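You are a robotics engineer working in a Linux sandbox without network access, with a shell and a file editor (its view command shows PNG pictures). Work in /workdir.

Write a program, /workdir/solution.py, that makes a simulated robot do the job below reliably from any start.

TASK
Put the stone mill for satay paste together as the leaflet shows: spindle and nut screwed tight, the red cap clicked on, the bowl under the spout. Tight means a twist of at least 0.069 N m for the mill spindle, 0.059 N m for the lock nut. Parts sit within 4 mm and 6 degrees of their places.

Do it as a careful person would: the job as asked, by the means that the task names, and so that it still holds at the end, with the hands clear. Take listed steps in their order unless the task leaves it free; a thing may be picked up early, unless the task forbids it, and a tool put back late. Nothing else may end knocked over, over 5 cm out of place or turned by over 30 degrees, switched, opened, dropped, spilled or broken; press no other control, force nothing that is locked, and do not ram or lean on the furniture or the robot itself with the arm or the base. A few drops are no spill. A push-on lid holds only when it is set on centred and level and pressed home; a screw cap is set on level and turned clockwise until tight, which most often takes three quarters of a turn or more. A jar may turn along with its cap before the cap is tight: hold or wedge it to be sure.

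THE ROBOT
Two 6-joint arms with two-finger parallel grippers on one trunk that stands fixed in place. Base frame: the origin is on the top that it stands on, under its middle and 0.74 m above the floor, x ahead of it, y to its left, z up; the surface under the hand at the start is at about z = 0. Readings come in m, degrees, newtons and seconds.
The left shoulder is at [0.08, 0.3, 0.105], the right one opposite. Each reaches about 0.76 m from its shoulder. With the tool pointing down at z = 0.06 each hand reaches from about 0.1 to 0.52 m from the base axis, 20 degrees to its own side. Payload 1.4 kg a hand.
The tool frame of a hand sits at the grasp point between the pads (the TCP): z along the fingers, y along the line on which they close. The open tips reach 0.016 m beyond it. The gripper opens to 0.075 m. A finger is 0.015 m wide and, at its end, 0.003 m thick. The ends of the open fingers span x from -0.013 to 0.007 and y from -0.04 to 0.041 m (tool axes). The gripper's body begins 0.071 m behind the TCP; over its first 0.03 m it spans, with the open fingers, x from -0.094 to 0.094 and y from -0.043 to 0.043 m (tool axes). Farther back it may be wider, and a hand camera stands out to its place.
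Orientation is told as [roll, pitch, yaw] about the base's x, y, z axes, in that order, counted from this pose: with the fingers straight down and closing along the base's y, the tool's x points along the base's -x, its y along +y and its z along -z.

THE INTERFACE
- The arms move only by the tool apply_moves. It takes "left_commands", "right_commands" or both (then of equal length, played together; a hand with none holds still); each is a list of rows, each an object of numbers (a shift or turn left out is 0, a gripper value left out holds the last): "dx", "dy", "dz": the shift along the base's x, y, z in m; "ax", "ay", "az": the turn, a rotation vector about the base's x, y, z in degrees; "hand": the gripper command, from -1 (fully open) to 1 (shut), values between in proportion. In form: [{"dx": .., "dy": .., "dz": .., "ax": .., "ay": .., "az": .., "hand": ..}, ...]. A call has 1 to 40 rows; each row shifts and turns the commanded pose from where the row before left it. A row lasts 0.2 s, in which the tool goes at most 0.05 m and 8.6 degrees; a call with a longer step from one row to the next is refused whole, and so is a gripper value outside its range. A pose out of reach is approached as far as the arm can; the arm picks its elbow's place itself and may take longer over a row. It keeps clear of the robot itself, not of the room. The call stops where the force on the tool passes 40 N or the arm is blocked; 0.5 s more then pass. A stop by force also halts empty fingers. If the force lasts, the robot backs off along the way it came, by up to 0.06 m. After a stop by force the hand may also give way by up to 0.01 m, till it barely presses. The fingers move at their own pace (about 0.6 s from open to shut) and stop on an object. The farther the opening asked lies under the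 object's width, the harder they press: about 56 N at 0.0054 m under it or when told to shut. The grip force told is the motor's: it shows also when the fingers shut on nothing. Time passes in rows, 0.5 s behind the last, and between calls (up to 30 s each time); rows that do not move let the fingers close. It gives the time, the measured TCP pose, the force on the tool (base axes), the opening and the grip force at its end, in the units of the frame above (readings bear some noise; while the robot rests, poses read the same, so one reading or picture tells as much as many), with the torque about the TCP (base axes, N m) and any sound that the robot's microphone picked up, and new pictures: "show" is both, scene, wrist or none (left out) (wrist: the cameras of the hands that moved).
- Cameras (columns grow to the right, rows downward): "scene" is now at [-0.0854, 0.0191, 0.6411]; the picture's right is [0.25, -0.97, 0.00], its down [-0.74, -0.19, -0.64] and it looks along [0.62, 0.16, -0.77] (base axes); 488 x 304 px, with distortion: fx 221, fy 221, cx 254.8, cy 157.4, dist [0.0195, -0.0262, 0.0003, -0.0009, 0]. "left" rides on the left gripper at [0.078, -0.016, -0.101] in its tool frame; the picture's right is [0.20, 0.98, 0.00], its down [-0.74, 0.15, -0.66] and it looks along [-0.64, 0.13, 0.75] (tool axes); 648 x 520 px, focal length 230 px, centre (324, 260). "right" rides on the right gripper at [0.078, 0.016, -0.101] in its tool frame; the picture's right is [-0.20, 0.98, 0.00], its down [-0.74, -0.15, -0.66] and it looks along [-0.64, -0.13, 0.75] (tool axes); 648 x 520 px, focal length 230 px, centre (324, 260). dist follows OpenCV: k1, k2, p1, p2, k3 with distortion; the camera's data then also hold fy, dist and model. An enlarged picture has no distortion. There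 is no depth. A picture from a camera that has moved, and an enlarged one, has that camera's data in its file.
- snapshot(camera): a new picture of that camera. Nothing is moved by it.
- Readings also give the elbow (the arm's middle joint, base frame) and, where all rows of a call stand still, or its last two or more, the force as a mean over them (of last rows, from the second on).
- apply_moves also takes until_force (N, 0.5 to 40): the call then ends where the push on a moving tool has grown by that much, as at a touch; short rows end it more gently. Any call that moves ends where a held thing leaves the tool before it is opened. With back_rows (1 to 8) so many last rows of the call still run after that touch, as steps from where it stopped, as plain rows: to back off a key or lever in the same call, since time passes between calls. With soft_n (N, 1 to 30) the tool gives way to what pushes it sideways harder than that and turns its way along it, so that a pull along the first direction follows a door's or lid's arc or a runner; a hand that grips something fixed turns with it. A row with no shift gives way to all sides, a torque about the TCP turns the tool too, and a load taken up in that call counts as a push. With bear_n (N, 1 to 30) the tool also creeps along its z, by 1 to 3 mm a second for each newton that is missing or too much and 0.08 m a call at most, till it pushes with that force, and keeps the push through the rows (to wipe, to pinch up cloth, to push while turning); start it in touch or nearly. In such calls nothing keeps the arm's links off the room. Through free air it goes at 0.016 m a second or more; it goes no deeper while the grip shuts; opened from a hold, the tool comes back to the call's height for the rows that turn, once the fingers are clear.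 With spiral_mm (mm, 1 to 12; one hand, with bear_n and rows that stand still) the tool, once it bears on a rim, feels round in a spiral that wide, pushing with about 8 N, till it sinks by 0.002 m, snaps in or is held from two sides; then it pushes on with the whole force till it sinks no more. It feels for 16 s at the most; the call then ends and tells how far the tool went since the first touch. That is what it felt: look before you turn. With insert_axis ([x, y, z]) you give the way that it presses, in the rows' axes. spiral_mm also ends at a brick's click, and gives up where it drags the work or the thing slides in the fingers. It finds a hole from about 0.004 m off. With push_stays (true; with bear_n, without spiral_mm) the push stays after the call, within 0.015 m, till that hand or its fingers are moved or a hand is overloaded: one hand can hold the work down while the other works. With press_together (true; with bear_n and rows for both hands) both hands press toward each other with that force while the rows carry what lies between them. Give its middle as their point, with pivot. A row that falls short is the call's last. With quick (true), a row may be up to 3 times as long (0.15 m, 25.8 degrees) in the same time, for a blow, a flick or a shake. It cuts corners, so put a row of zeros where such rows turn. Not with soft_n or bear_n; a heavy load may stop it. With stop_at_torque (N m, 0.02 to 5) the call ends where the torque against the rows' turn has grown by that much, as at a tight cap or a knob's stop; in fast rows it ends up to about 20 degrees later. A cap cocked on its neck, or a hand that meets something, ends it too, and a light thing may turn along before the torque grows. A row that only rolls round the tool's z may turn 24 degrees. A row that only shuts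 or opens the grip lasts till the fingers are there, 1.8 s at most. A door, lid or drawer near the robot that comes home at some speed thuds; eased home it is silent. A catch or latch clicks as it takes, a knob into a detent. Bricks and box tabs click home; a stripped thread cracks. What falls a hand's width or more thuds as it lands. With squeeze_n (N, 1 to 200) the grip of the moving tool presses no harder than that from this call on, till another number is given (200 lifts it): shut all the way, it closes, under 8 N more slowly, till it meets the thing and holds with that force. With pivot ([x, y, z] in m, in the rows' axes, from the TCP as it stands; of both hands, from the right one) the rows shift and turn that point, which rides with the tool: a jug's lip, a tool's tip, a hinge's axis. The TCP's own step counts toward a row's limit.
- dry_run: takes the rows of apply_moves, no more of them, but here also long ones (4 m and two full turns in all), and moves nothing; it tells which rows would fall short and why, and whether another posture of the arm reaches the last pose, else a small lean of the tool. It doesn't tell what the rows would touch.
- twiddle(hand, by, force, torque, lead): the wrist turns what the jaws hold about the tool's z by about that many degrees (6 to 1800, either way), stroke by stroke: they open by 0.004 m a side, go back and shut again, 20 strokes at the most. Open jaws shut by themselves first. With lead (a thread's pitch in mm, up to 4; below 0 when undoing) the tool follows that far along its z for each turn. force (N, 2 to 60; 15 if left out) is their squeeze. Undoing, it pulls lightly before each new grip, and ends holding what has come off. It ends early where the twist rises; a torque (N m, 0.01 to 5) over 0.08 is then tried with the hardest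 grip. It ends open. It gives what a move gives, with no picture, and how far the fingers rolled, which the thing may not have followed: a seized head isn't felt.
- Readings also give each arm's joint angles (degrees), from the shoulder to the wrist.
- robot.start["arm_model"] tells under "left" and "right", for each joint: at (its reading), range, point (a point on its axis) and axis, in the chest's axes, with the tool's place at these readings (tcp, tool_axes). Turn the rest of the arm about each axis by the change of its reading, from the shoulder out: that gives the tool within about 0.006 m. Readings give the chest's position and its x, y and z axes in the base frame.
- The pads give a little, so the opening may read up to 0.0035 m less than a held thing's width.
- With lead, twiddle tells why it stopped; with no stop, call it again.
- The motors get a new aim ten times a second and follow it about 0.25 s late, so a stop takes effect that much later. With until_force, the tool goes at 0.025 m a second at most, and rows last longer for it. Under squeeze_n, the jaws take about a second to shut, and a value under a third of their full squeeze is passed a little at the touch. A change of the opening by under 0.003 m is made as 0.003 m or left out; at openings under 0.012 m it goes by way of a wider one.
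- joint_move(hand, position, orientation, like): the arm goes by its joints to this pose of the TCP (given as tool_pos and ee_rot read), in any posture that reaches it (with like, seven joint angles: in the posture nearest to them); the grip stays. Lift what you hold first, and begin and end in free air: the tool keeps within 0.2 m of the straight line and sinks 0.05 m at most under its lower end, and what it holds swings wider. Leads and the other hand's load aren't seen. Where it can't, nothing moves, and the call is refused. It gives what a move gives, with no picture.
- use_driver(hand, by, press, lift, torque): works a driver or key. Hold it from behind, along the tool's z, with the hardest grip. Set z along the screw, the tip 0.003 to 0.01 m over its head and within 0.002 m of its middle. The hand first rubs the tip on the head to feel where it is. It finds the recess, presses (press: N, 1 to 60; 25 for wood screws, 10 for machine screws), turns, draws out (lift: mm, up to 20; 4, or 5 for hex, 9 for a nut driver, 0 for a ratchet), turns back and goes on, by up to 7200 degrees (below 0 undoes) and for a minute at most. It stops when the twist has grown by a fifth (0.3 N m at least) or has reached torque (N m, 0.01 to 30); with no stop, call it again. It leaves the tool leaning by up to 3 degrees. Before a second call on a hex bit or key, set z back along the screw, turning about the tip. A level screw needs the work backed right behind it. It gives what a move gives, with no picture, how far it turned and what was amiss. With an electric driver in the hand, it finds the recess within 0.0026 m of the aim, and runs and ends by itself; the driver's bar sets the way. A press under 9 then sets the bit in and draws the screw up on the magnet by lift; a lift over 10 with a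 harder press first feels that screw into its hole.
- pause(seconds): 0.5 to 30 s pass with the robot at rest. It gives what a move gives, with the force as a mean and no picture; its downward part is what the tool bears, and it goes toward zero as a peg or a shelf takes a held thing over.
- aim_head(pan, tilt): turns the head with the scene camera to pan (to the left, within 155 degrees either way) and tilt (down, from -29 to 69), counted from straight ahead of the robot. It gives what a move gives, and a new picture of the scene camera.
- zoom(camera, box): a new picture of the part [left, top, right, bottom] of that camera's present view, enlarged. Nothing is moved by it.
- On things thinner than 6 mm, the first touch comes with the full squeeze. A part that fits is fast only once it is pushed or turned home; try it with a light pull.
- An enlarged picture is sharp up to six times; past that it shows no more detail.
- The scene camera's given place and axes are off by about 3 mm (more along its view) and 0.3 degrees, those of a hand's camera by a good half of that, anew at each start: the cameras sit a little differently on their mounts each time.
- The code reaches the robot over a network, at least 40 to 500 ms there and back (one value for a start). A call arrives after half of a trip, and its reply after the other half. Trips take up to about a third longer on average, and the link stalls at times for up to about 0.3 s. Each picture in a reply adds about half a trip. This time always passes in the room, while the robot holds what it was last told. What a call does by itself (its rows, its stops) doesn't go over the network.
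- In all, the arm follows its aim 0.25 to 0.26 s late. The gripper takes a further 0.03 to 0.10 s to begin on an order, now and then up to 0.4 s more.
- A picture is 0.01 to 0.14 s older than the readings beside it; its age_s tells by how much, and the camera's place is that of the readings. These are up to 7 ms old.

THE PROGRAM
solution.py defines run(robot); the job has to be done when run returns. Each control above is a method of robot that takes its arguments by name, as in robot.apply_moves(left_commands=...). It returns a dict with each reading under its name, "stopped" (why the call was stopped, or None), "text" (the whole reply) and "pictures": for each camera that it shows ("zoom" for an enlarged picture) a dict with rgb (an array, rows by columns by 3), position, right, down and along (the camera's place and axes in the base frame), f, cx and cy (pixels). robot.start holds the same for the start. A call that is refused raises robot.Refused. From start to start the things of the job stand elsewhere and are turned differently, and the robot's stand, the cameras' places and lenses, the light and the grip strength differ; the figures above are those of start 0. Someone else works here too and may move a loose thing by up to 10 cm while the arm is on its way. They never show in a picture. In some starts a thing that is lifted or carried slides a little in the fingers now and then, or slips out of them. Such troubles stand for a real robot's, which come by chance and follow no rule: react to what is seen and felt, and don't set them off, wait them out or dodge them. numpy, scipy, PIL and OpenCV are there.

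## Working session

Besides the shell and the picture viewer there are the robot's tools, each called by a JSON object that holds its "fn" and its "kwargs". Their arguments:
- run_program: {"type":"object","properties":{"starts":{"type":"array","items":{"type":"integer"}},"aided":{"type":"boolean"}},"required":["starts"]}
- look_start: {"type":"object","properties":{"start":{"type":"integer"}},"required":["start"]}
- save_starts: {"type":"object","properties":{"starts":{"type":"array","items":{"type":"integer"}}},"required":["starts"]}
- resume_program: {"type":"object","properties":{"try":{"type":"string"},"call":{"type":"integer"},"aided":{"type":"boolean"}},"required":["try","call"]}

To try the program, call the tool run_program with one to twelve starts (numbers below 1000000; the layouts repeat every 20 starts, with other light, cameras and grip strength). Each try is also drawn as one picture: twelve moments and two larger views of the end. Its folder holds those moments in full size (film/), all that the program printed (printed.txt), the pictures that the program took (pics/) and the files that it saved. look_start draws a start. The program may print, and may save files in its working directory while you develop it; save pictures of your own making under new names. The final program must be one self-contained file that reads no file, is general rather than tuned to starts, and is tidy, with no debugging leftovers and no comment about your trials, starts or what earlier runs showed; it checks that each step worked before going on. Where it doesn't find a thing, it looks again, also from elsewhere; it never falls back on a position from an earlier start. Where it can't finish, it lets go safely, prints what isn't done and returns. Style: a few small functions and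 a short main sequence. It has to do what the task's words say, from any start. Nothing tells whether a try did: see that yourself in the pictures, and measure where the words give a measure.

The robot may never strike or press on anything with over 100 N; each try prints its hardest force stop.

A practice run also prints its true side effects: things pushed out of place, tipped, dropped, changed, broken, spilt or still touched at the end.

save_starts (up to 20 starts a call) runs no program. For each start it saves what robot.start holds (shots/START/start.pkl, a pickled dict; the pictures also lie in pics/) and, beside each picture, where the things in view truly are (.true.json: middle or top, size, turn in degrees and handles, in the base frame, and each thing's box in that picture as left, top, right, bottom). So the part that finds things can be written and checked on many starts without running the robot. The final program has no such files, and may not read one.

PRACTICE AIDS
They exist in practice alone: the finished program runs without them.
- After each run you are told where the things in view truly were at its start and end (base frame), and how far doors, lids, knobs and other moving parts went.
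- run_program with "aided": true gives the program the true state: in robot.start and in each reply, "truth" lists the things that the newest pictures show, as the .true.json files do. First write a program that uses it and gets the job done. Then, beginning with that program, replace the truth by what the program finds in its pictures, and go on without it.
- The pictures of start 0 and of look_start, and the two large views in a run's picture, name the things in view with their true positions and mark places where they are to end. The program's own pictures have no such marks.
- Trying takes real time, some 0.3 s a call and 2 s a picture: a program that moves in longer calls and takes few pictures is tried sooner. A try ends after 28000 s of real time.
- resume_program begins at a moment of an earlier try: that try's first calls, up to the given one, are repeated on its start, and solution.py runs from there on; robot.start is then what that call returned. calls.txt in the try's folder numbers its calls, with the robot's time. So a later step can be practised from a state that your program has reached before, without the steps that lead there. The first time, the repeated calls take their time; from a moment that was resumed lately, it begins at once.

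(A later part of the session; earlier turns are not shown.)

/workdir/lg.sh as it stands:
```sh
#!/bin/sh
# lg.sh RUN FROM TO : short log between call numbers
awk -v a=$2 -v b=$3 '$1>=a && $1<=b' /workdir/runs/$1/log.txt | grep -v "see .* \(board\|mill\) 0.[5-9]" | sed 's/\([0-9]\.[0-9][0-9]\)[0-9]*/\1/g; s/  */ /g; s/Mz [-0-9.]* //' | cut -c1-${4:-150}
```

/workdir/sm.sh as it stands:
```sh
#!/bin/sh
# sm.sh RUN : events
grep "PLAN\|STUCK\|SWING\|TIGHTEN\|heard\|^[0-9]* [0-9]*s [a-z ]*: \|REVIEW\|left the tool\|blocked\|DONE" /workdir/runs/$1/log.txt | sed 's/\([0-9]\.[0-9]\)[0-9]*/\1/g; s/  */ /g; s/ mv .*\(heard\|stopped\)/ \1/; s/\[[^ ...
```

{"fn": "run_program", "kwargs": {"starts": [1,3,5,7,9,10,11,12,14,19], "aided": true}}

```text
start 1: the program ran to its end; ended at 1537 s after 1066 calls; force stops 0; side effects: none; picture: runs/020_start1/film.png
truly, at the start (base frame, m): brass bearing ring middle [0.274, 0.285, 0.019], turned -90.0 degrees; upper millstone middle [0.381, 0.414, 0.034], turned -92.0 degrees; crank arm middle [0.166, -0.191, 0.039], turned -120.0 degrees; drive peg middle [0.427, 0.324, 0.036], turned 121.0 degrees; white washer middle [0.274, 0.22, 0.018], turned -90.0 degrees; crank grip middle [0.451, -0.197, 0.033], turned 45.0 degrees; feed hopper middle [0.557, 0.392, 0.03], turned 77.0 degrees; small blue bowl middle [0.377, -0.258, 0.025], turned -117.0 degrees; mill spindle middle [0.474, 0.445, 0.055], turned -90.0 degrees; lock nut middle [0.225, 0.257, 0.016], turned -172.0 degrees; grip cap middle [0.153, 0.032, 0.007], turned 38.0 degrees; stone mill base middle [0.414, 0.08, 0.054], turned -90.0 degrees; stone mill board middle [0.374, 0.085, 0.014], turned -90.0 degrees; stone mill leaflet middle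 [0.664, 0.09, 0.133], turned -89.0 degrees
truly, at the end (base frame, m): upper millstone middle [0.415, 0.124, 0.124], turned -86.0 degrees; crank arm middle [0.414, 0.078, 0.182], turned -90.0 degrees; drive peg middle [0.415, 0.087, 0.147], turned 115.0 degrees; white washer middle [0.414, 0.124, 0.163], turned -93.0 degrees; crank grip middle [0.414, 0.033, 0.182], turned 49.0 degrees; feed hopper middle [0.413, 0.161, 0.15], turned 15.0 degrees; small blue bowl middle [0.415, 0.0, 0.039], turned -80.0 degrees; mill spindle middle [0.415, 0.124, 0.135], turned -140.0 degrees; lock nut middle [0.415, 0.124, 0.172], turned 149.0 degrees; grip cap middle [0.414, 0.032, 0.214], turned -3.0 degrees; stone mill base middle [0.415, 0.079, 0.054], turned -90.0 degrees
DONE 1537.2 1066

start 3: the program ran to its end; ended at 1652 s after 1048 calls; force stops 0; side effects: none; picture: runs/020_start3/film.png
truly, at the start (base frame, m): brass bearing ring middle [0.274, 0.235, 0.019], turned -90.0 degrees; upper millstone middle [0.352, 0.442, 0.034], turned -169.0 degrees; crank arm middle [0.193, -0.226, 0.042], turned 119.0 degrees; drive peg middle [0.53, 0.153, 0.036], turned -141.0 degrees; white washer middle [0.274, 0.17, 0.018], turned -90.0 degrees; crank grip middle [0.35, -0.139, 0.033], turned -45.0 degrees; feed hopper middle [0.405, 0.2, 0.039], turned -90.0 degrees; small blue bowl middle [0.446, -0.256, 0.025], turned 141.0 degrees; lock nut middle [0.139, 0.161, 0.007], turned 37.0 degrees; grip cap middle [0.276, -0.093, 0.016], turned 156.0 degrees; stone mill base middle [0.414, 0.03, 0.054], turned -90.0 degrees; stone mill board middle [0.374, 0.035, 0.014], turned -90.0 degrees; stone mill leaflet middle [0.659, 0.046, 0.133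], turned -91.0 degrees
truly, at the end (base frame, m): upper millstone middle [0.415, 0.075, 0.124], turned -91.0 degrees; crank arm middle [0.414, 0.028, 0.182], turned -90.0 degrees; drive peg middle [0.414, 0.037, 0.146], turned 169.0 degrees; white washer middle [0.414, 0.074, 0.163], turned -95.0 degrees; crank grip middle [0.414, -0.016, 0.182], turned -35.0 degrees; feed hopper middle [0.416, 0.112, 0.15], turned -120.0 degrees; small blue bowl middle [0.416, -0.048, 0.039], turned -170.0 degrees; mill spindle middle [0.415, 0.075, 0.135], turned -130.0 degrees; lock nut middle [0.415, 0.075, 0.172], turned -13.0 degrees; grip cap middle [0.414, -0.018, 0.214], turned 144.0 degrees; stone mill base middle [0.415, 0.03, 0.054], turned -90.0 degrees
DONE 1651.4 1048

start 5: the program ran to its end; ended at 163 s after 93 calls; force stops 0; side effects: none; picture: runs/020_start5/film.png
truly, at the start (base frame, m): brass bearing ring middle [0.274, 0.185, 0.019], turned -90.0 degrees; upper millstone middle [0.399, 0.256, 0.034], turned -64.0 degrees; crank arm middle [0.17, -0.192, 0.039], turned 119.0 degrees; drive peg middle [0.506, 0.338, 0.036], turned -88.0 degrees; white washer middle [0.274, 0.12, 0.018], turned -90.0 degrees; crank grip middle [0.491, -0.372, 0.033], turned 180.0 degrees; small blue bowl middle [0.361, -0.386, 0.025], turned -112.0 degrees; mill spindle middle [0.474, 0.345, 0.055], turned -90.0 degrees; lock nut middle [0.227, 0.187, 0.016], turned 63.0 degrees; grip cap middle [0.235, -0.076, 0.016], turned 38.0 degrees; stone mill base middle [0.414, -0.02, 0.054], turned -90.0 degrees; stone mill board middle [0.374, -0.015, 0.014], turned -90.0 degrees; stone mill leaflet middle [0.669, -0.015, 0.133], turned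 -90.0 degrees
truly, at the end (base frame, m): brass bearing ring middle [0.274, 0.185, 0.019], turned -90.0 degrees; upper millstone middle [0.399, 0.256, 0.034], turned -64.0 degrees; crank arm middle [0.17, -0.192, 0.039], turned 119.0 degrees; drive peg middle [0.506, 0.338, 0.036], turned -88.0 degrees; white washer middle [0.274, 0.12, 0.018], turned -90.0 degrees; crank grip middle [0.491, -0.372, 0.033], turned 180.0 degrees; feed hopper middle [0.528, 0.425, 0.03], turned -146.0 degrees; small blue bowl middle [0.361, -0.386, 0.025], turned -112.0 degrees; mill spindle middle [0.414, 0.025, 0.142], turned -153.0 degrees; lock nut middle [0.227, 0.187, 0.016], turned 63.0 degrees; grip cap middle [0.235, -0.076, 0.016], turned 38.0 degrees
spindle: the place is out of reach
REVIEW spindle [414.  25.  96.] 0 belief [412.45  24.9   96.81]
spindle: the place is out of reach
REVIEW spindle [414.  25.  96.] 0 belief [412.5   24.72  96.71]
spindle: the place is out of reach
REVIEW spindle [414.  25.  96.] 0 belief [412.5   24.71  96.66]
spindle: the place is out of reach
GAVE UP spindle

start 7: the program ran to its end; ended at 1467 s after 956 calls; force stops 0; side effects: none; picture: runs/020_start7/film.png
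truly, at the start (base frame, m): brass bearing ring middle [0.274, 0.285, 0.019], turned -90.0 degrees; upper millstone middle [0.409, 0.357, 0.034], turned -6.0 degrees; crank arm middle [0.203, -0.177, 0.044], turned -78.0 degrees; drive peg middle [0.484, 0.491, 0.036], turned -166.0 degrees; white washer middle [0.274, 0.22, 0.018], turned -90.0 degrees; crank grip middle [0.47, -0.105, 0.033], turned 90.0 degrees; feed hopper middle [0.512, 0.28, 0.039], turned -4.0 degrees; small blue bowl middle [0.41, -0.226, 0.025], turned -9.0 degrees; mill spindle middle [0.474, 0.445, 0.055], turned -90.0 degrees; lock nut middle [0.217, 0.214, 0.016], turned -155.0 degrees; grip cap middle [0.154, 0.071, 0.007], turned 11.0 degrees; fire extinguisher middle [-0.199, 0.609, 0.02], turned 0.0 degrees; stone mill base middle [0.414, 0.08, 0.054], turned -90.0 degrees; stone mill board middle [0.374, 0.085, 0.014], turned -90.0 degrees; stone mill leaflet middle [0.664, 0.037, 0.133], turned -90.0 degrees
truly, at the end (base frame, m): upper millstone middle [0.415, 0.125, 0.124], turned -91.0 degrees; crank arm middle [0.413, 0.079, 0.182], turned -91.0 degrees; drive peg middle [0.414, 0.088, 0.146], turned 67.0 degrees; white washer middle [0.415, 0.124, 0.163], turned 152.0 degrees; crank grip middle [0.412, 0.033, 0.182], turned 87.0 degrees; feed hopper middle [0.416, 0.162, 0.15], turned -60.0 degrees; small blue bowl middle [0.414, 0.0, 0.039], turned 45.0 degrees; mill spindle middle [0.414, 0.125, 0.135], turned -136.0 degrees; lock nut middle [0.414, 0.125, 0.172], turned 145.0 degrees; grip cap middle [0.412, 0.033, 0.214], turned -24.0 degrees; stone mill base middle [0.414, 0.08, 0.054], turned -90.0 degrees
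red cap: it does not lie as it did
REVIEW red cap [158.   133.     0.04] 0 belief [154.    71.     0.04]
DONE 1466.8 956

start 9: the program ran to its end; ended at 1786 s after 1266 calls; force stops 0; side effects: none; picture: runs/020_start9/film.png
truly, at the start (base frame, m): brass bearing ring middle [0.224, 0.135, 0.019], turned -90.0 degrees; upper millstone middle [0.296, 0.274, 0.034], turned -71.0 degrees; crank arm middle [0.16, 0.029, 0.045], turned 40.0 degrees; drive peg middle [0.503, 0.376, 0.027], turned 131.0 degrees; white washer middle [0.225, 0.071, 0.018], turned -90.0 degrees; crank grip middle [0.311, -0.326, 0.033], turned 111.0 degrees; feed hopper middle [0.454, 0.191, 0.039], turned 100.0 degrees; small blue bowl middle [0.451, -0.314, 0.025], turned -16.0 degrees; mill spindle middle [0.424, 0.295, 0.055], turned -90.0 degrees; lock nut middle [0.169, 0.158, 0.016], turned -177.0 degrees; grip cap middle [0.091, -0.104, 0.007], turned -58.0 degrees; stone mill base middle [0.364, -0.07, 0.054], turned -90.0 degrees; stone mill board middle [0.324, -0.065, 0.014], turned -90.0 degrees; stone mill leaflet middle [0.616, -0.108, 0.133], turned -90.0 degrees
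truly, at the end (base frame, m): upper millstone middle [0.364, -0.026, 0.124], turned -79.0 degrees; crank arm middle [0.376, -0.069, 0.182], turned -74.0 degrees; drive peg middle [0.373, -0.061, 0.147], turned 52.0 degrees; white washer middle [0.365, -0.025, 0.163], turned 141.0 degrees; crank grip middle [0.389, -0.112, 0.182], turned 54.0 degrees; feed hopper middle [0.357, 0.01, 0.15], turned 60.0 degrees; small blue bowl middle [0.366, -0.147, 0.039], turned 70.0 degrees; mill spindle middle [0.364, -0.025, 0.135], turned -132.0 degrees; lock nut middle [0.364, -0.025, 0.172], turned 150.0 degrees; grip cap middle [0.389, -0.113, 0.214], turned 173.0 degrees; stone mill leaflet middle [0.616, -0.108, 0.133], turned -90.0 degrees
upper stone: the arm met something
REVIEW upper stone [315.  154.    9.5] 0 belief [314.21 154.42   9.38]
bowl: the arm met something
REVIEW bowl [ 360. -172.   23.] 0 belief [ 383.35 -141.1    85.63]
DONE 1786.1 1266

start 10: the program ran to its end; ended at 2022 s after 1087 calls; force stops 0; side effects: none; picture: runs/020_start10/film.png
truly, at the start (base frame, m): brass bearing ring middle [0.274, 0.185, 0.019], turned -90.0 degrees; upper millstone middle [0.305, 0.345, 0.034], turned 22.0 degrees; crank arm middle [0.226, -0.275, 0.044], turned -175.0 degrees; drive peg middle [0.441, 0.284, 0.036], turned -109.0 degrees; white washer middle [0.274, 0.12, 0.018], turned -90.0 degrees; crank grip middle [0.539, -0.238, 0.033], turned 127.0 degrees; small blue bowl middle [0.447, -0.374, 0.025], turned -112.0 degrees; mill spindle middle [0.474, 0.345, 0.055], turned -90.0 degrees; lock nut middle [0.311, -0.212, 0.016], turned 45.0 degrees; grip cap middle [0.236, -0.155, 0.016], turned 130.0 degrees; stone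 mill base middle [0.414, -0.02, 0.054], turned -90.0 degrees; stone mill board middle [0.374, -0.015, 0.014], turned -90.0 degrees; stone mill leaflet middle [0.669, -0.015, 0.133], turned -90.0 degrees
truly, at the end (base frame, m): upper millstone middle [0.415, 0.024, 0.124], turned -89.0 degrees; crank arm middle [0.415, -0.022, 0.182], turned -90.0 degrees; drive peg middle [0.415, -0.013, 0.146], turned -175.0 degrees; white washer middle [0.414, 0.024, 0.163], turned 117.0 degrees; crank grip middle [0.415, -0.067, 0.182], turned 149.0 degrees; feed hopper middle [0.415, 0.061, 0.15], turned -179.0 degrees; small blue bowl middle [0.415, -0.1, 0.039], turned -41.0 degrees; mill spindle middle [0.415, 0.024, 0.135], turned -140.0 degrees; lock nut middle [0.415, 0.024, 0.172], turned 56.0 degrees; grip cap middle [0.415, -0.068, 0.214], turned 152.0 degrees
lock nut: it does not lie as it did
REVIEW lock nut [ 275. -127.    9.] 0 belief [ 311.04 -212.3     9.1 ]
DONE 2020.8 1087

start 11: the program ran to its end; ended at 1669 s after 1090 calls; force stops 0; side effects: none; picture: runs/020_start11/film.png
truly, at the start (base frame, m): brass bearing ring middle [0.274, 0.185, 0.019], turned -90.0 degrees; upper millstone middle [0.332, 0.347, 0.034], turned -65.0 degrees; crank arm middle [0.233, -0.285, 0.048], turned 126.0 degrees; drive peg middle [0.523, 0.337, 0.036], turned 172.0 degrees; white washer middle [0.274, 0.12, 0.018], turned -90.0 degrees; crank grip middle [0.353, -0.263, 0.033], turned -179.0 degrees; feed hopper middle [0.225, 0.253, 0.039], turned 171.0 degrees; small blue bowl middle [0.42, -0.217, 0.025], turned -92.0 degrees; mill spindle middle [0.474, 0.345, 0.055], turned -90.0 degrees; lock nut middle [0.285, 0.018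, 0.016], turned 21.0 degrees; grip cap middle [0.27, -0.153, 0.016], turned -35.0 degrees; stone mill base middle [0.414, -0.02, 0.054], turned -90.0 degrees; stone mill board middle [0.374, -0.015, 0.014], turned -90.0 degrees; stone mill leaflet middle [0.662, 0.032, 0.133], turned -91.0 degrees
truly, at the end (base frame, m): upper millstone middle [0.416, 0.025, 0.124], turned -89.0 degrees; crank arm middle [0.414, -0.021, 0.182], turned -91.0 degrees; drive peg middle [0.415, -0.012, 0.147], turned 119.0 degrees; white washer middle [0.415, 0.024, 0.163], turned 97.0 degrees; crank grip middle [0.413, -0.065, 0.182], turned -122.0 degrees; feed hopper middle [0.416, 0.062, 0.15], turned 151.0 degrees; small blue bowl middle [0.416, -0.098, 0.039], turned -40.0 degrees; mill spindle middle [0.415, 0.025, 0.135], turned -130.0 degrees; lock nut middle [0.415, 0.025, 0.172], turned -1.0 degrees; grip cap middle [0.413, -0.067, 0.214], turned -21.0 degrees
DONE 1668.4 1090

start 12: the program ran to its end; ended at 1458 s after 995 calls; force stops 0; side effects: none; picture: runs/020_start12/film.png
truly, at the start (base frame, m): brass bearing ring middle [0.274, 0.235, 0.019], turned -90.0 degrees; upper millstone middle [0.407, 0.292, 0.034], turned 86.0 degrees; crank arm middle [0.317, -0.204, 0.044], turned 137.0 degrees; drive peg middle [0.463, 0.191, 0.036], turned -110.0 degrees; white washer middle [0.274, 0.17, 0.018], turned -90.0 degrees; crank grip middle [0.538, -0.23, 0.033], turned -24.0 degrees; feed hopper middle [0.431, 0.478, 0.03], turned -41.0 degrees; small blue bowl middle [0.516, -0.161, 0.025], turned 113.0 degrees; lock nut middle [0.145, 0.149, 0.007], turned 54.0 degrees; grip cap middle [0.217, 0.034, 0.016], turned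 -125.0 degrees; stone mill base middle [0.414, 0.03, 0.054], turned -90.0 degrees; stone mill board middle [0.374, 0.035, 0.014], turned -90.0 degrees; stone mill leaflet middle [0.669, 0.035, 0.133], turned -90.0 degrees
truly, at the end (base frame, m): upper millstone middle [0.413, 0.075, 0.124], turned -89.0 degrees; crank arm middle [0.413, 0.028, 0.182], turned -91.0 degrees; drive peg middle [0.413, 0.037, 0.146], turned 180.0 degrees; white washer middle [0.414, 0.074, 0.163], turned -111.0 degrees; crank grip middle [0.412, -0.017, 0.182], turned 8.0 degrees; feed hopper middle [0.413, 0.111, 0.15], turned -129.0 degrees; small blue bowl middle [0.415, -0.048, 0.039], turned 158.0 degrees; mill spindle middle [0.414, 0.075, 0.135], turned -130.0 degrees; lock nut middle [0.414, 0.075, 0.172], turned 5.0 degrees; grip cap middle [0.412, -0.018, 0.214], turned -152.0 degrees; stone mill base middle [0.414, 0.03, 0.054], turned -90.0 degrees
DONE 1457.9 995

start 14: the program ran to its end; ended at 1886 s after 1001 calls; force stops 0; side effects: none; picture: runs/020_start14/film.png
truly, at the start (base frame, m): brass bearing ring middle [0.274, 0.135, 0.019], turned -90.0 degrees; upper millstone middle [0.346, 0.342, 0.034], turned 134.0 degrees; crank arm middle [0.261, -0.286, 0.049], turned 11.0 degrees; drive peg middle [0.506, 0.291, 0.036], turned -142.0 degrees; white washer middle [0.274, 0.07, 0.018], turned -90.0 degrees; crank grip middle [0.51, -0.269, 0.033], turned -169.0 degrees; feed hopper middle [0.391, 0.129, 0.039], turned 135.0 degrees; small blue bowl middle [0.386, -0.372, 0.025], turned 17.0 degrees; mill spindle middle [0.474, 0.295, 0.055], turned -90.0 degrees; lock nut middle [0.243, 0.188, 0.016], turned -49.0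 degrees; grip cap middle [0.218, -0.138, 0.016], turned 147.0 degrees; stone mill base middle [0.414, -0.07, 0.054], turned -90.0 degrees; stone mill board middle [0.374, -0.065, 0.014], turned -90.0 degrees; stone mill leaflet middle [0.664, -0.004, 0.133], turned -89.0 degrees
truly, at the end (base frame, m): upper millstone middle [0.413, -0.024, 0.124], turned -88.0 degrees; crank arm middle [0.412, -0.07, 0.182], turned -90.0 degrees; drive peg middle [0.413, -0.061, 0.147], turned 130.0 degrees; white washer middle [0.413, -0.025, 0.163], turned 110.0 degrees; crank grip middle [0.413, -0.115, 0.182], turned -134.0 degrees; feed hopper middle [0.454, 0.103, 0.022], turned 110.0 degrees; small blue bowl middle [0.386, -0.372, 0.025], turned 17.0 degrees; mill spindle middle [0.413, -0.024, 0.135], turned -126.0 degrees; lock nut middle [0.413, -0.024, 0.172], turned -80.0 degrees; grip cap middle [0.412, -0.116, 0.214], turned 145.0 degrees
feed hopper: it does not lie as it did
REVIEW feed hopper [454. 103.  -8.] 75 belief [390.89 129.41   9.25]
Traceback (most recent call last):
  File "solution.py", line 1174, in run
    try: trial(robot)
         ~~~~~^^^^^^^
  File "solution.py", line 1197, in trial
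    if not persist(shop, part, 4): return tell('GAVE UP', part.name)
           ~~~~~~~^^^^^^^^^^^^^^^
  File "solution.py", line 1084, in persist
    review(shop, part)
    ~~~~~~^^^^^^^^^^^^
  File "solution.py", line 1184, in aided_review
    if tilt > 20: raise RuntimeError('tilted')
                  ^^^^^^^^^^^^^^^^^^^^^^^^^^^^
RuntimeError: tilted

start 19: the program ran to its end; ended at 1407 s after 997 calls; force stops 0; side effects: none; picture: runs/020_start19/film.png
truly, at the start (base frame, m): brass bearing ring middle [0.274, 0.285, 0.019], turned -90.0 degrees; upper millstone middle [0.234, 0.385, 0.034], turned 38.0 degrees; crank arm middle [0.167, -0.188, 0.035], turned -100.0 degrees; drive peg middle [0.542, 0.379, 0.036], turned 104.0 degrees; white washer middle [0.274, 0.22, 0.018], turned -90.0 degrees; crank grip middle [0.463, -0.144, 0.033], turned -72.0 degrees; feed hopper middle [0.456, 0.526, 0.03], turned 57.0 degrees; small blue bowl middle [0.498, -0.249, 0.025], turned -127.0 degrees; mill spindle middle [0.474, 0.445, 0.055], turned -90.0 degrees; lock nut middle [0.288, -0.111, 0.016], turned 42.0 degrees; grip cap middle [0.251, -0.013, 0.016], turned -151.0 degrees; fire extinguisher middle [-0.199, 0.609, 0.02], turned 0.0 degrees; stone mill base middle [0.414, 0.08, 0.054], turned -90.0 degrees; stone mill board middle [0.374, 0.085, 0.014], turned -90.0 degrees; stone mill leaflet middle [0.665, 0.041, 0.133], turned -92.0 degrees
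truly, at the end (base frame, m): upper millstone middle [0.416, 0.126, 0.124], turned -92.0 degrees; crank arm middle [0.414, 0.079, 0.182], turned -92.0 degrees; drive peg middle [0.414, 0.088, 0.146], turned 12.0 degrees; white washer middle [0.415, 0.125, 0.163], turned -175.0 degrees; crank grip middle [0.413, 0.034, 0.182], turned -39.0 degrees; feed hopper middle [0.418, 0.162, 0.15], turned -30.0 degrees; small blue bowl middle [0.415, 0.004, 0.039], turned -71.0 degrees; mill spindle middle [0.415, 0.125, 0.135], turned -139.0 degrees; lock nut middle [0.415, 0.125, 0.172], turned 68.0 degrees; grip cap middle [0.412, 0.033, 0.214], turned -150.0 degrees; stone mill base middle [0.415, 0.08, 0.054], turned -91.0 degrees
DONE 1406.6 997
```

```bash
cd /workdir; for s in 1 3 5 7 9 10 11 12 14 19; do echo "== $s"; ./sm.sh 020_start$s | sed 's/[0-9]*s //g; s/PLAN //g; s/cost //g; s/lean /L/g'; done
```

```text
== 1
28 spindle left 0.0 L23 ;83 TIGHTEN left 19 L30;212 brasring left 2.2 L45 ;271 upper stone left 0.8 L60 ;337 crank arm left 2.2 L60 ;402 drive peg left 1.3 L52 ;449 STUCK drive peg 12.8;512 white washer right 1.3 L52 ;567 lock nut right 1.4 L45 ;633 TIGHTEN left 17 L40;776 crank grip left 0.1 L52 ;831 STUCK crank grip 56.0;869 red cap right 1.7 L45 ;920 heard: snap;927 SWING crank arm left 8.0 0.0;952 feed hopper left 0.1 L45 ;1011 bowl right 0.2 L52 ;1066 DONE 1537.2 1066;
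== 3
28 spindle left 0.0 L23 ;98 TIGHTEN right 19 L70;255 brasring right 2.1 L45 ;315 upper stone left 1.8 L45 ;378 crank arm left 0.7 L52 ;441 drive peg left 1.2 L38 ;530 white washer right 1.2 L52 ;583 lock nut right 1.3 L45 ;643 TIGHTEN left 17 L40;783 crank grip right 0.1 L45 ;842 red cap right 1.5 L45 ;893 heard: snap;900 SWING crank arm right 4.0 0.0;931 feed hopper left 0.1 L52 ;991 bowl right 0.2 L52 ;1048 DONE 1651.4 1048;
== 5
28 spindle left 0.0 L23 ;83 TIGHTEN left 19 L30;84 spindle: the place iout of reach;85 REVIEW spindle [414. 25. 96.] 0 belief [412.4 24.9 96.8];86 TIGHTEN left 19 L30;87 spindle: the place iout of reach;88 REVIEW spindle [414. 25. 96.] 0 belief [412.5 24.7 96.7];89 TIGHTEN left 19 L30;90 spindle: the place iout of reach;91 REVIEW spindle [414. 25. 96.] 0 belief [412.5 24.7 96.6];92 TIGHTEN left 19 L30;93 spindle: the place iout of reach;
== 7
26 spindle left 0.0 L23 ;75 TIGHTEN left 19 L25;199 brasring left 2.2 L45 ;250 upper stone left 0.8 L52 ;311 crank arm left 0.2 L60 ;385 drive peg left 1.3 L52 ;470 white washer right 1.3 L52 ;525 lock nut left 1.5 L30 ;586 TIGHTEN left 18 L60;721 crank grip left 0.1 L45 ;756 STUCK crank grip 55.9;792 red cap right 1.7 L45 ;796 red cap: it doenot lie ait did;801 REVIEW red cap [158. 133. 0.0] 0 belief [154. 71. 0.0];802 red cap right 1.8 L45 ;845 heard: snap;852 feed hopper left 0.2 L38 ;905 bowl right 0.1 L53 ;956 DONE 1466.8 956;
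== 9
28 spindle left 0.0 L23 ;87 TIGHTEN left 19 L45;220 brasring left 2.2 L45 ;279 upper stone right 0.8 L60 ;304 stopped in row 4 (right hand): the arm wablocked;304 upper stone: the arm met something;347 REVIEW upper stone [315. 154. 9.5] 0 belief [314.2 154.4 9.3];348 upper stone left 0.8 L45 ;419 crank arm right 0.3 L30 ;476 drive peg left 1.1 L52 ;526 STUCK drive peg 12.9;586 white washer left 1.3 L38 ;647 lock nut right 1.2 L38 ;710 TIGHTEN left 18 L70;847 crank grip right 0.1 L38 ;891 STUCK crank grip 57.0;943 red cap right 1.9 L30 ;994 heard: snap | stopso far: 1;1001 SWING crank arm right 49.2 0.0;1031 SWING crank arm left 2.2 0.0;1052 SWING crank arm right 2.2 0.0;1073 feed hopper left 0.0 L52 ;1115 STUCK feed hopper 10.4;1150 bowl right 0.2 L52 ;1202 STUCK bowl 4.8;1208 stopped in row 3 (right hand): the held thing left the tool;1208 bowl: the arm met something;1213 REVIEW bowl [ 360. -172. 23.] 0 belief [ 383.3 -141.1 85.6];1214 bowl right 0.3 L52 ;1266 DONE 1786.1 1266;
== 10
26 spindle left 0.0 L23 ;91 TIGHTEN left 19 L45;224 brasring right 2.0 L52 ;283 upper stone left 0.9 L45 ;349 crank arm left 5.9 L45 ;414 SWING crank arm left -59.8 0.0;435 drive peg left 1.0 L45 ;474 STUCK drive peg 12.6;497 STUCK drive peg 12.7;519 STUCK drive peg 12.7;580 white washer left 1.2 L38 ;632 lock nut left 1.2 L45 ;641 lock nut: it doenot lie ait did;646 REVIEW lock nut [ 275. -127. 9.] 0 belief [ 311.0 -212.3 9.1 ];647 lock nut right 1.2 L38 ;701 TIGHTEN left 17 L45;858 crank grip right 0.1 L38 ;922 red cap right 1.8 L38 ;969 heard: snap;976 feed hopper left 0.1 L52 ;1033 bowl right 0.2 L52 ;1087 DONE 2020.8 1087;
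== 11
28 spindle left 0.0 L23 ;85 TIGHTEN right 19 L70;229 brasring right 2.0 L52 ;278 STUCK brasring 66.4;311 upper stone left 0.8 L45 ;384 crank arm right 1.0 L45 ;433 drive peg left 1.9 L37 ;484 STUCK drive peg 11.7;511 STUCK drive peg 12.2;535 STUCK drive peg 12.5;596 white washer left 1.3 L38 ;656 lock nut left 1.2 L45 ;703 TIGHTEN left 18 L65;844 crank grip right 0.2 L38 ;888 STUCK crank grip 56.5;923 red cap left 1.6 L45 ;970 heard: snap;977 feed hopper right 0.1 L60 ;1037 bowl right 0.2 L52 ;1090 DONE 1668.4 1090;
== 12
26 spindle left 0.0 L23 ;87 TIGHTEN left 19 L45;213 brasring left 2.1 L45 ;274 upper stone left 2.6 L52 ;336 SWING upper stone left 39.8 0.0;356 crank arm left 0.8 L52 ;418 drive peg left 1.3 L60 ;506 white washer right 1.3 L45 ;570 lock nut right 1.4 L45 ;636 TIGHTEN left 18 L70;785 crank grip right 0.1 L52 ;842 red cap right 1.7 L45 ;892 heard: snap;899 feed hopper left 0.1 L38 ;947 bowl right 0.2 L52 ;995 DONE 1457.9 995;
== 14
28 spindle left 0.0 L45 ;84 TIGHTEN left 19 L71;222 brasring right 2.0 L52 ;281 upper stone left 3.2 L60 ;350 SWING upper stone left 60.2 0.0;372 SWING upper stone left 5.5 0.0;396 crank arm right 0.5 L38 ;447 drive peg left 1.1 L52 ;535 white washer left 1.2 L45 ;588 lock nut right 1.3 L45 ;647 TIGHTEN left 17 L70;804 crank grip right 0.1 L37 ;864 red cap right 1.8 L30 ;923 STUCK red cap 6.2;952 heard: snap;959 SWING crank arm right -2.4 0.0;978 feed hopper right 0.1 L38 ;996 feed hopper: it doenot lie ait did;1001 REVIEW feed hopper [454. 103. -8.] 75 belief [390.8 129.4 9.2];
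== 19
26 spindle left 0.0 L23 ;89 TIGHTEN left 19 L25;206 brasring left 2.2 L45 ;261 upper stone left 1.0 L38 ;326 crank arm left 2.9 L52 ;382 SWING crank arm left 59.2 0.0;406 drive peg left 1.2 L52 ;488 white washer right 1.3 L52 ;540 lock nut left 1.2 L45 ;594 TIGHTEN left 18 L56;730 crank grip right 0.1 L52 ;786 red cap right 1.7 L45 ;842 heard: snap;849 SWING crank arm left -4.9 0.0;872 feed hopper left 0.1 L30 ;922 STUCK feed hopper 10.7;952 bowl right 0.1 L52 ;997 DONE 1406.6 997;
```

```bash
cd /workdir; ./lg.sh 020_start9 296 306 130; echo; ./lg.sh 020_start9 985 1002 130; echo;  ./lg.sh 020_start9 1190 1214 130;  ./lg.sh 020_start9 1072 1266 130 | grep TRUTH.*crank
```

```text
296 505s mv r 3 [-0.92 0.39 -1.27] p [295.8 266.4 74.6] F [1.3, 0.1, 0.4] o 74.9 0.1 
297 506s mv r 3 [-0.79 -0.14 -1.39] p [294.8 266.6 73.9] F [0.6, 1.0, 0.3] o 74.9 0.0 
298 507s mv r 3 [-0.19 -0.27 -0.97] p [294.4 266.7 73.4] F [1.8, 1.9, -0.1] o 74.9 0.1 
299 508s mv r 3 [ 0.05 -0.33 -0.67] p [294.6 265.7 71.2] F [0.9, 1.4, -0.5] o 74.9 0.2 
300 510s mv r 3 [-0.06 0.23 0.54] p [294.5 265.7 71.3] F [0.9, 1.3, -0.6] o 74.9 0.1 
301 511s mv r 1 [0. 0. 0.] {'squeeze_n': 200} p [294.8 265.4 71.1] F [0.3, 0.1, -0.6] o 50.7 53.9 
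302 513s mv r 7 [-0.09 -0.76 50.02] p [289.5 251. 75.3] F [-0.5, -0.1, -7.4] o 50.7 53.6 
303 515s mv r 6 [ 4.33 11.21 36.48] p [293.7 256.2 92.3] F [-1.2, -0.2, -7.8] o 50.7 53.3 
304 517s mv r 4 [ 0.81 6.1 20.06] p [288.5 246.6 73.5] F [0.9, -0.4, -4.1] o 50.3 52.9 stops so far: 1 | stopped in row 4 (right h
304 517s upper stone: the arm met something
305 518s mv r 1 [ 0.39 -0.97 17.55] p [287.2 240.7 75.7] F [-3.3, -5.2, -8.6] o 50.3 53.1 stops so far: 1
306 519s mv r 5 [-0.1 -0.77 50. ] p [290. 244.6 124.3] F [-1.8, -3.4, -7.2] o 50.3 53.1 stops so far: 1

985 1455s mv r 3 [ 0.04 -0.74 -6.04] p [ 410.3 -103.5 228.6] F [6.0, 1.3, 4.8] o 16.8 32.9 stops so far: 1
985 1455s feed 0.78 -1.46 [ 0.67 -0.82 0. 0.19 0.12 0.27]
986 1456s mv r 3 [ 0.96 -0.19 -6.03] p [ 413.8 -104.4 227.4] F [3.6, 3.0, 4.6] o 16.8 32.3 stops so far: 1
986 1456s feed -0.36 3.42 [-2.11 1.76 -0. 0.23 0.83 0. ]
987 1458s mv r 3 [-2.56 0.75 -5.98] p [ 413. -104.1 227. ] F [3.5, 2.0, 6.3] o 16.8 32.4 stops so far: 1
987 1458s feed -0.84 8.91 [-1.78 1.08 -0. 0.09 1.43 0.13]
988 1459s mv r 3 [-1.77 0.47 -6.06] p [ 412.3 -102.2 226.3] F [-3.6, -3.0, 1.1] o 16.8 32.4 stops so far: 1
988 1459s feed -1.62 14.26 [-2.15 -0.92 -0. -0.05 1.47 -0.26]
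991 1459s see right f700 red cap 0.85 [ 0.03 -0.01 -0.07 -0.05 0.55 0. ] 
991 1459s see scene f1092 mill 0.00 [ 0. 0. 0. 0. -0. -0.] MISS
991 1459s see right f700 crank arm 0.00 [-0. -0. 0. -0. -0. 0.] MISS
991 1459s see scene f1092 crank arm 0.73 [ 0.26 0. 0.21 -0.11 0.45 0.25] 
991 1459s see scene f1092 red cap 0.69 [ 0.65 0.22 0.53 -0.03 -0.21 -0.02] 
991 1459s TRUTH red cap [0.41, -0.10, 0.21] -149.0 5 belief [ 412.68 -103.77 213.81] out -0.3 spin -90.6
992 1461s mv r 5 [-0.89 -0.19 -6.1 ] p [ 413.3 -102.3 225.7] F [-1.2, -1.4, 5.9] o 16.8 32.4 stops so far: 1
992 1461s press -0.79 [-11.45 -57.03 -21.12] None [-2.11 0.71 -0.8 0.35 1.35 -0. ]
993 1463s mv r 5 [-1.91 -0.07 -6.03] p [ 413.8 -102. 225.1] F [-0.6, -1.9, 6.8] o 16.8 32.8 stops so far: 1
993 1463s press -1.39 [-13.83 -57.49 -26.52] None [-2.63 0.69 -1.39 0.26 1.16 -0. ]
994 1464s mv r 5 [-2.41 -0.34 -6.03] p [ 413.2 -102.1 224. ] F [-1.0, -0.1, 8.5] o 16.8 32.3 heard: snap | stops so far: 1
994 1464s press -2.50 [-15.57 -57.55 -31.26] snap [-2. 0.48 -2.51 0.08 0.97 -0. ]
995 1466s mv r 3 [ 9.24 54.77 39.88] p [427.4 -76.9 234.7] F [-1.4, -6.9, -2.8] o 16.8 32.7 stops so far: 1
996 1467s mv r 1 [0. 0. 0.] p [426.6 -69.5 236.6] F [3.2, -3.4, 2.4] o 30.4 2.3 stops so far: 1
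997 1468s mv r 5 [ 0.17 -0.47 50.06] p [411.6 -51.6 281.5] F [-2.2, -1.4, -3.0] o 30.0 0.0 stops so far: 1
998 1468s see right f230 mill 0.00 [ 0. 0. 0. 0. 0. -0.] MISS
999 1468s see right f429 mill 0.00 [ 0. 0. 0. 0. -0. -0.] MISS
999 1468s see right f429 upper stone 0.00 [-0. 0. 0. 0. 0. 0.] MISS
999 1468s see right f429 upper stone 0.00 [-0. 0. 0. 0. 0. 0.] MISS
999 1468s see right f429 crank arm 0.33 [-0. -0. -0. 0. -0. 0.] MISS
999 1468s see right f429 crank arm 0.39 [-0. -0. -0. 0. -0. 0.] MISS
999 1468s see right f429 red cap 0.53 [12.2 -3.71 -2.62 0.74 0.19 -7.67] 
1000 1474s mv r 20 [ -9.33 -276.86 119.81] p [ 402.9 -325.5 400.3] F [-1.1, 2.6, -3.9] o 30.0 0.1 stops so far: 1
1001 1474s see scene f1092 upper stone 0.66 [-0.12 -0.02 0. -0. -0. -1.69] 
1001 1474s see scene f1092 crank arm 0.36 [ 0. -0. 0. 0. -0. -0.] MISS
1001 1474s see scene f1092 crank arm 0.52 [ 0.08 -0.06 0.13 -0.07 0.27 25.83] 
1001 1474s see scene f1092 red cap 0.79 [-0.25 0.19 2.12 -0.13 -0.55 0.03] 
1001 1474s TRUTH upper stone [0.36, -0.02, 0.12] -48.0 0 belief [364.5 -24.27 123.96] out -0.4 spin 1.7
1001 1474s TRUTH crank arm [0.39, -0.05, 0.18] -41.0 2 belief [398.25 -54.83 182.68] out 0.5 spin 49.2
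1001 1474s TRUTH red cap [0.43, -0.08, 0.21] -153.0 2 belief [432.71 -84.69 214.44] out -0.5 spin -90.6
1001 1474s SWING crank arm right 49.21 0.0
1002 1476s mv r 1 [0. 0. 0.] p [ 403.3 -326.2 400.5] F [0.4, 0.6, 1.5] o 46.0 0.0 stops so far: 1

1190 1696s mv r 3 [ 0.17 0.4 -1.92] p [ 360.6 -180.7 70.6] F [-1.1, 0.9, -0.7] o 53.8 11.6 stops so far: 1
1191 1697s mv r 3 [-0.42 0.32 -1.78] p [ 360.6 -180.3 69.8] F [-1.0, 0.1, -1.0] o 53.8 11.9 stops so far: 1
1192 1698s mv r 3 [-0.37 -0. -1. ] p [ 360.5 -180.3 69.7] F [0.2, 0.3, -0.4] o 53.8 11.1 stops so far: 1
1193 1700s mv r 3 [-0.26 -0. -0.8 ] p [ 360.5 -180.3 69.7] F [0.4, -0.9, 1.1] o 53.8 11.6 stops so far: 1
1194 1701s mv r 3 [-0.26 -0. -0.8 ] p [ 360.4 -181. 67.6] F [0.6, 0.9, 1.2] o 53.8 12.2 stops so far: 1
1195 1702s mv r 3 [-0.2 0.42 0.46] p [ 360.2 -179.9 67.9] F [0.5, -0.6, -0.5] o 53.8 11.7 stops so far: 1
1195 1702s TRUTH bowl [0.36, -0.17, 0.04] 49.0 0 belief [ 364.03 -174.21 44.13] out 27.7 spin 140.0
1196 1703s mv r 2 [-0.17 4.87 -2.11] p [ 360.4 -175.9 66.8] F [0.6, -0.7, 0.6] o 53.8 11.7 stops so far: 1
1196 1703s feed 23.68 -1.36 [ 0.42 -0.33 0.92 -0.16 -0.18 0.01]
1197 1704s mv r 3 [-0.43 8.56 -1.88] p [ 360.4 -167. 64.1] F [3.6, -0.7, -0.1] o 53.8 11.4 stops so far: 1
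1197 1704s feed 14.64 -1.95 [ 0.29 -0.49 -0.77 -0.16 -0.09 -0.04]
1198 1706s mv r 5 [-0.53 14.06 -0.79] p [ 362.1 -153.4 64.5] F [-2.4, -2.2, 1.5] o 53.8 11.6 stops so far: 1
1198 1706s feed 1.29 -1.73 [ 1.75 -1.88 1.14 -0.41 -0.24 -0.42]
1199 1707s mv r 2 [-2.23 1.9 -1.36] p [ 362.2 -152.6 64.7] F [0.6, -2.5, 4.0] o 53.8 11.9 stops so far: 1
1199 1707s feed 0.57 -0.46 [ 1.9 -1.99 1.43 -0.53 -0.26 -0.48]
1202 1707s see right f700 bowl 0.56 [-3.11 -0.52 0.4 -0.96 5.53 -0.01] 
1202 1707s see right f700 mill 0.45 [-0.1 0.04 -0.03 -0.04 -0.02 -0.03] 
1202 1707s see scene f1092 bowl 0.44 [-0.14 0.05 -0.02 -0.01 0.06 -0.02] 
1202 1707s TRUTH bowl [0.36, -0.15, 0.04] 49.0 6 belief [ 366.71 -150.02 41.24] out 4.8 spin 139.3
1202 1707s STUCK bowl 4.83
1203 1708s mv r 1 [18.87 -0.33 4.88] p [ 365.4 -152.5 64.8] F [-9.0, -2.1, 1.6] o 53.8 10.5 stops so far: 1
1204 1711s mv r 5 [ 0.04 -0.17 30.72] p [ 364.2 -153.5 82.8] F [-0.9, 0.1, -4.3] o 53.0 13.7 stops so far: 1
1205 1712s mv r 3 [ 1.03 0.67 10.17] p [ 363.5 -154.8 83.9] F [1.6, 0.1, -6.1] o 53.0 13.9 stops so far: 1
1206 1713s mv r 3 [1.4 1.5 8.12] p [ 363.5 -155. 84.3] F [1.7, 1.2, -7.7] o 53.0 14.0 stops so far: 1
1207 1714s mv r 3 [1.21 1.41 6.71] p [ 363. -155.5 86.3] F [0.8, 1.9, -8.2] o 53.0 13.0 stops so far: 1
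1208 1716s mv r 3 [1.5 1.71 5.51] p [ 379.5 -144.5 125.1] F [3.8, -1.5, 1.1] o 23.8 0.1 stops so far: 1 | stopped in row 3 (right 
1208 1716s bowl: the arm met something
1209 1718s mv r 2 [ 20.84 -9.59 -50.41] p [ 402.9 -155.1 78.7] F [0.2, 0.0, 2.7] o 0.0 0.0 stops so far: 1
1210 1719s mv r 1 [0. 0. 0.] p [ 419. -175.4 84. ] F [1.9, -11.5, 2.7] o 67.5 0.1 stops so far: 1
1211 1721s mv r 5 [ 0.05 -0.26 49.98] p [ 401.9 -158. 121.8] F [4.4, -0.4, 0.5] o 68.3 0.1 stops so far: 1
1212 1727s mv r 27 [ -0.38 -172.26 280.4 ] p [ 397.2 -329.1 406.6] F [-1.0, -0.8, 0.9] o 68.3 0.0 stops so far: 1
1213 1727s REVIEW bowl [ 360. -172. 23.] 0 belief [ 383.35 -141.1 85.63]
1214 1727s see scene f1093 bowl 0.68 [ 0. -0.03 -0.06 0.23 0.13 0. ] 
1214 1727s PLAN bowl right cost 0.3 lean 52 [ 11.61 106.51 47.1 74.5 27.46 -19.61] seat
1073 1570s TRUTH crank arm [0.36, -0.07, 0.18] -88.0 2 belief [365.43 -70.13 182.66] out 0.6 spin 1.5
1073 1570s TRUTH crank grip [0.36, -0.11, 0.18] 125.0 2 belief [ 366.67 -114.95 182.75] out -0.1 spin -113.7
1150 1649s TRUTH crank arm [0.36, -0.07, 0.18] -88.0 2 belief [365.58 -70.34 182.57] out 0.6 spin 1.8
1266 1786s TRUTH crank arm [0.37, -0.06, 0.18] -74.0 2 belief [375.91 -68.65 182.57] out 0.7 spin 15.2
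```

```bash
cd /workdir; ./lg.sh 020_start10 455 540 130 | grep -v " mv \|mill\|board"; ./lg.sh 020_start14 978 1001 110 | grep -v " mv "
```

```text
456 907s see left f622 drive peg 0.83 [-0.09 -0.04 -0.26 -0.36 -0.09 -0. ] 
456 907s see left f622 crank arm 0.67 [ 0.49 -0.13 0.15 0.94 -0.19 -0.72] 
456 907s see scene f1151 crank arm 0.73 [-0. -0.01 -0.04 0.03 0.03 -0.03] 
456 907s see scene f1151 drive peg 0.70 [-0.12 0.41 -0.22 0.01 0. -0.02] 
461 913s see left f700 drive peg 0.88 [ 0.01 -0.08 -0. -0.06 -0.02 0. ] 
461 913s see left f700 crank arm 0.71 [-0.26 0.3 -0. 0.29 -0.07 -0.32] 
461 913s see scene f1151 crank arm 0.76 [-0. 0. -0.02 0.02 0.02 -0.02] 
461 913s see scene f1151 drive peg 0.69 [ 0.11 -0.26 0.14 0.03 0.02 0.01] 
465 918s see left f700 drive peg 0.83 [ 0.01 0.01 -0.05 -0.05 -0.03 0. ] 
465 918s see left f700 crank arm 0.74 [-0.01 0.17 0.05 0.09 -0.01 -0.13] 
465 918s see scene f1151 crank arm 0.77 [ 0. 0.01 -0.03 0.01 0.01 -0.01] 
465 918s see scene f1151 drive peg 0.73 [ 0.15 -0.25 0.05 0.02 0.01 0. ] 
468 925s TRUTH drive peg [0.41, -0.01, 0.18] 175.0 7 belief [410.14 -17.31 187.57] out 41.1 spin -96.4
469 926s feed 12.84 1.28 [ 0.08 1.62 0. 0.1 0.27 -0.01]
470 928s feed 12.07 6.38 [-1.72 -0.03 0. 0.6 0.96 0.23]
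471 929s feed 11.94 12.17 [-0.57 1.6 0. 0.67 0.79 -0.19]
474 929s see left f700 drive peg 0.83 [-0.02 0.06 -0.01 -0.07 -0.03 0. ] 
474 929s see left f700 crank arm 0.76 [-0.23 0.01 0.29 0.48 0.76 0.17] 
474 929s see scene f1151 crank arm 0.79 [ 0.07 -0.03 -0. 0.04 0.05 -0.02] 
474 929s see scene f1151 drive peg 0.68 [ 0.18 -0.24 0. -0.09 -0.04 0. ] 
474 929s TRUTH drive peg [0.41, -0.01, 0.18] 175.0 7 belief [409.99 -18.51 184.47] out 38.0 spin -96.8
474 929s STUCK drive peg 12.68
479 935s see left f700 drive peg 0.87 [-0.06 0.08 -0.03 -0.08 -0.01 -0. ] 
479 935s see left f700 crank arm 0.77 [ 0.08 0.25 0.08 0.48 -0.23 -1.63] 
479 935s see scene f1151 crank arm 0.79 [-0.03 0.03 -0.01 0.01 0.01 -0. ] 
479 935s see scene f1151 drive peg 0.78 [-0.03 -0.03 0.04 -0.05 -0.02 0. ] 
484 941s see left f700 drive peg 0.88 [-0.04 0.13 -0.08 -0.02 -0.01 0. ] 
484 941s see left f700 crank arm 0.76 [-0.05 0.03 0.08 0.02 -0. -0.04] 
484 941s see scene f1151 crank arm 0.76 [ 0.01 0.01 -0.01 0.01 0.01 -0. ] 
484 941s see scene f1151 drive peg 0.71 [ 0.12 -0.28 0.12 0.04 0.02 0.01] 
490 953s TRUTH drive peg [0.40, -0.01, 0.18] 174.0 8 belief [408.62 -16.68 187.29] out 40.8 spin -98.0
491 955s feed 12.62 0.09 [-0.75 -0.09 0. 0.15 0.01 -0.08]
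492 956s feed 12.47 5.83 [-0.54 0.64 0. 0.62 0.86 0.12]
493 958s feed 11.71 11.01 [-0.42 1.11 0. 0.49 0.59 0.09]
494 959s feed 11.39 16.58 [-2.2 1.19 0. 0.95 0.79 0.18]
497 959s see left f700 drive peg 0.83 [ 0.32 -0.87 -0.04 -1.28 -0.48 0. ] 
497 959s see left f700 crank arm 0.80 [-0.52 -0.04 0.24 -0.17 0.92 0.86] 
497 959s see scene f1151 crank arm 0.79 [ 0.06 -0.09 -0.01 0.02 0.02 -0.01] 
497 959s see scene f1151 drive peg 0.74 [ 0.24 -0.43 0.07 -0.14 -0.05 0.01] 
497 959s TRUTH drive peg [0.40, -0.01, 0.18] 175.0 8 belief [408.68 -19.04 184.25] out 37.8 spin -98.0
497 959s STUCK drive peg 12.75
502 965s see left f700 drive peg 0.86 [-0.06 0.1 -0.02 -0.05 -0.01 0. ] 
502 965s see left f700 crank arm 0.76 [ 0.33 0.31 -0.03 0.33 -0.39 -0.99] 
502 965s see scene f1151 crank arm 0.80 [-0.1 0.15 -0.04 -0.06 -0.07 0.01] 
502 965s see scene f1151 drive peg 0.68 [-0. -0.06 0.05 0.03 0.01 0. ] 
506 969s see left f700 drive peg 0.84 [-0.01 0.04 -0.02 -0. -0. 0. ] 
506 969s see left f700 crank arm 0.76 [-0.05 0.17 0.14 0.02 -0.02 -0. ] 
506 969s see scene f1151 crank arm 0.77 [-0. 0.04 -0.02 -0.02 -0.01 0.01] 
506 969s see scene f1151 drive peg 0.73 [ 0.08 -0.05 -0.02 0.01 0. 0. ] 
513 983s TRUTH drive peg [0.41, -0.01, 0.18] 175.0 8 belief [409.46 -18.46 185.78] out 39.3 spin -98.1
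514 984s feed 12.64 1.91 [-0.23 2.27 0. 0.38 0.46 -0.06]
515 986s feed 12.30 7.37 [-0.85 1.27 0. 0.51 0.72 0.07]
516 987s feed 12.16 13.02 [-1.63 0.37 0. 0.51 0.72 0.07]
519 987s see left f700 drive peg 0.81 [ 0.11 -0.27 0.01 -0.3 -0.11 -0. ] 
519 987s see left f700 crank arm 0.75 [-0.39 -0.14 0.25 -0.18 0.68 0.1 ] 
519 987s see scene f1151 crank arm 0.78 [ 0.02 -0.06 -0.01 -0.02 0.01 -0. ] 
519 987s see scene f1151 drive peg 0.66 [-0.06 0.15 -0.07 0. -0. -0.01] 
519 987s TRUTH drive peg [0.40, -0.01, 0.18] 175.0 8 belief [409.53 -18.42 184.29] out 37.9 spin -98.2
519 987s STUCK drive peg 12.72
524 993s see left f700 drive peg 0.83 [-0.11 0.23 0.02 0.22 0.1 0. ] 
524 993s see left f700 crank arm 0.74 [ 0.15 0.08 -0.25 0.01 -0.47 -0.08] 
524 993s see scene f1151 crank arm 0.78 [-0.05 0.11 -0.03 -0.07 -0.04 0.02] 
524 993s see scene f1151 drive peg 0.79 [-0. 0.02 -0.02 -0.06 -0.02 0. ] 
534 1006s see left f700 drive peg 0.82 [ 0.07 -0.19 0.01 -0.11 -0.05 -0. ] 
534 1006s see left f700 crank arm 0.74 [ 0.41 0.09 0.02 0.08 0.03 -0.11] 
534 1006s see scene f1151 crank arm 0.77 [-0.01 0.03 -0.02 -0.03 -0.02 0.01] 
534 1006s see scene f1151 drive peg 0.69 [-0.01 0.06 -0.05 -0.01 -0. -0. ] 
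978 1842s see scene f1087 upper stone 0.78 [-0.04 0.1 0. -0. -0. 0.21] 
978 1842s see scene f1087 crank arm 0.82 [ 0.08 -0.28 0.01 0.02 0.05 -0.48] 
978 1842s see scene f1087 crank grip 0.63 [-0.14 -0.04 0.03 0.02 -0.01 0.01] 
978 1842s TRUTH upper stone [0.41, -0.02, 0.12] -88.0 0 belief [413.49 -22.6 123.74] out -0.4 spin 1.1
978 1842s TRUTH crank arm [0.41, -0.07, 0.18] -90.0 2 belief [412.99 -68.46 182.2 ] out 0.2 spin -0.5
978 1842s TRUTH crank grip [0.41, -0.11, 0.18] -134.0 2 belief [ 411.98 -113.35 182.66] out 0.1 spin -52.0
978 1842s SAVED p9 call 978
978 1842s PLAN feed hopper right cost 0.1 lean 38 [ 50.24 52.82 121.56 41.18 4.27 -3.34] seat
982 1852s see right f700 feed hopper 0.51 [ 0.42 -0.21 0.3 0.19 -0.27 -0. ] 
988 1861s see right f700 feed hopper 0.14 [-0. 0. -0. -0. 0. -0.] MISS
996 1873s see right f700 feed hopper 0.13 [-0. 0. 0. 0. -0. 0.] MISS
996 1873s feed hopper: it does not lie as it did
1001 1885s REVIEW feed hopper [454. 103. -8.] 75 belief [390.89 129.41 9.25]
1001 1885s Traceback (most recent call last):
```

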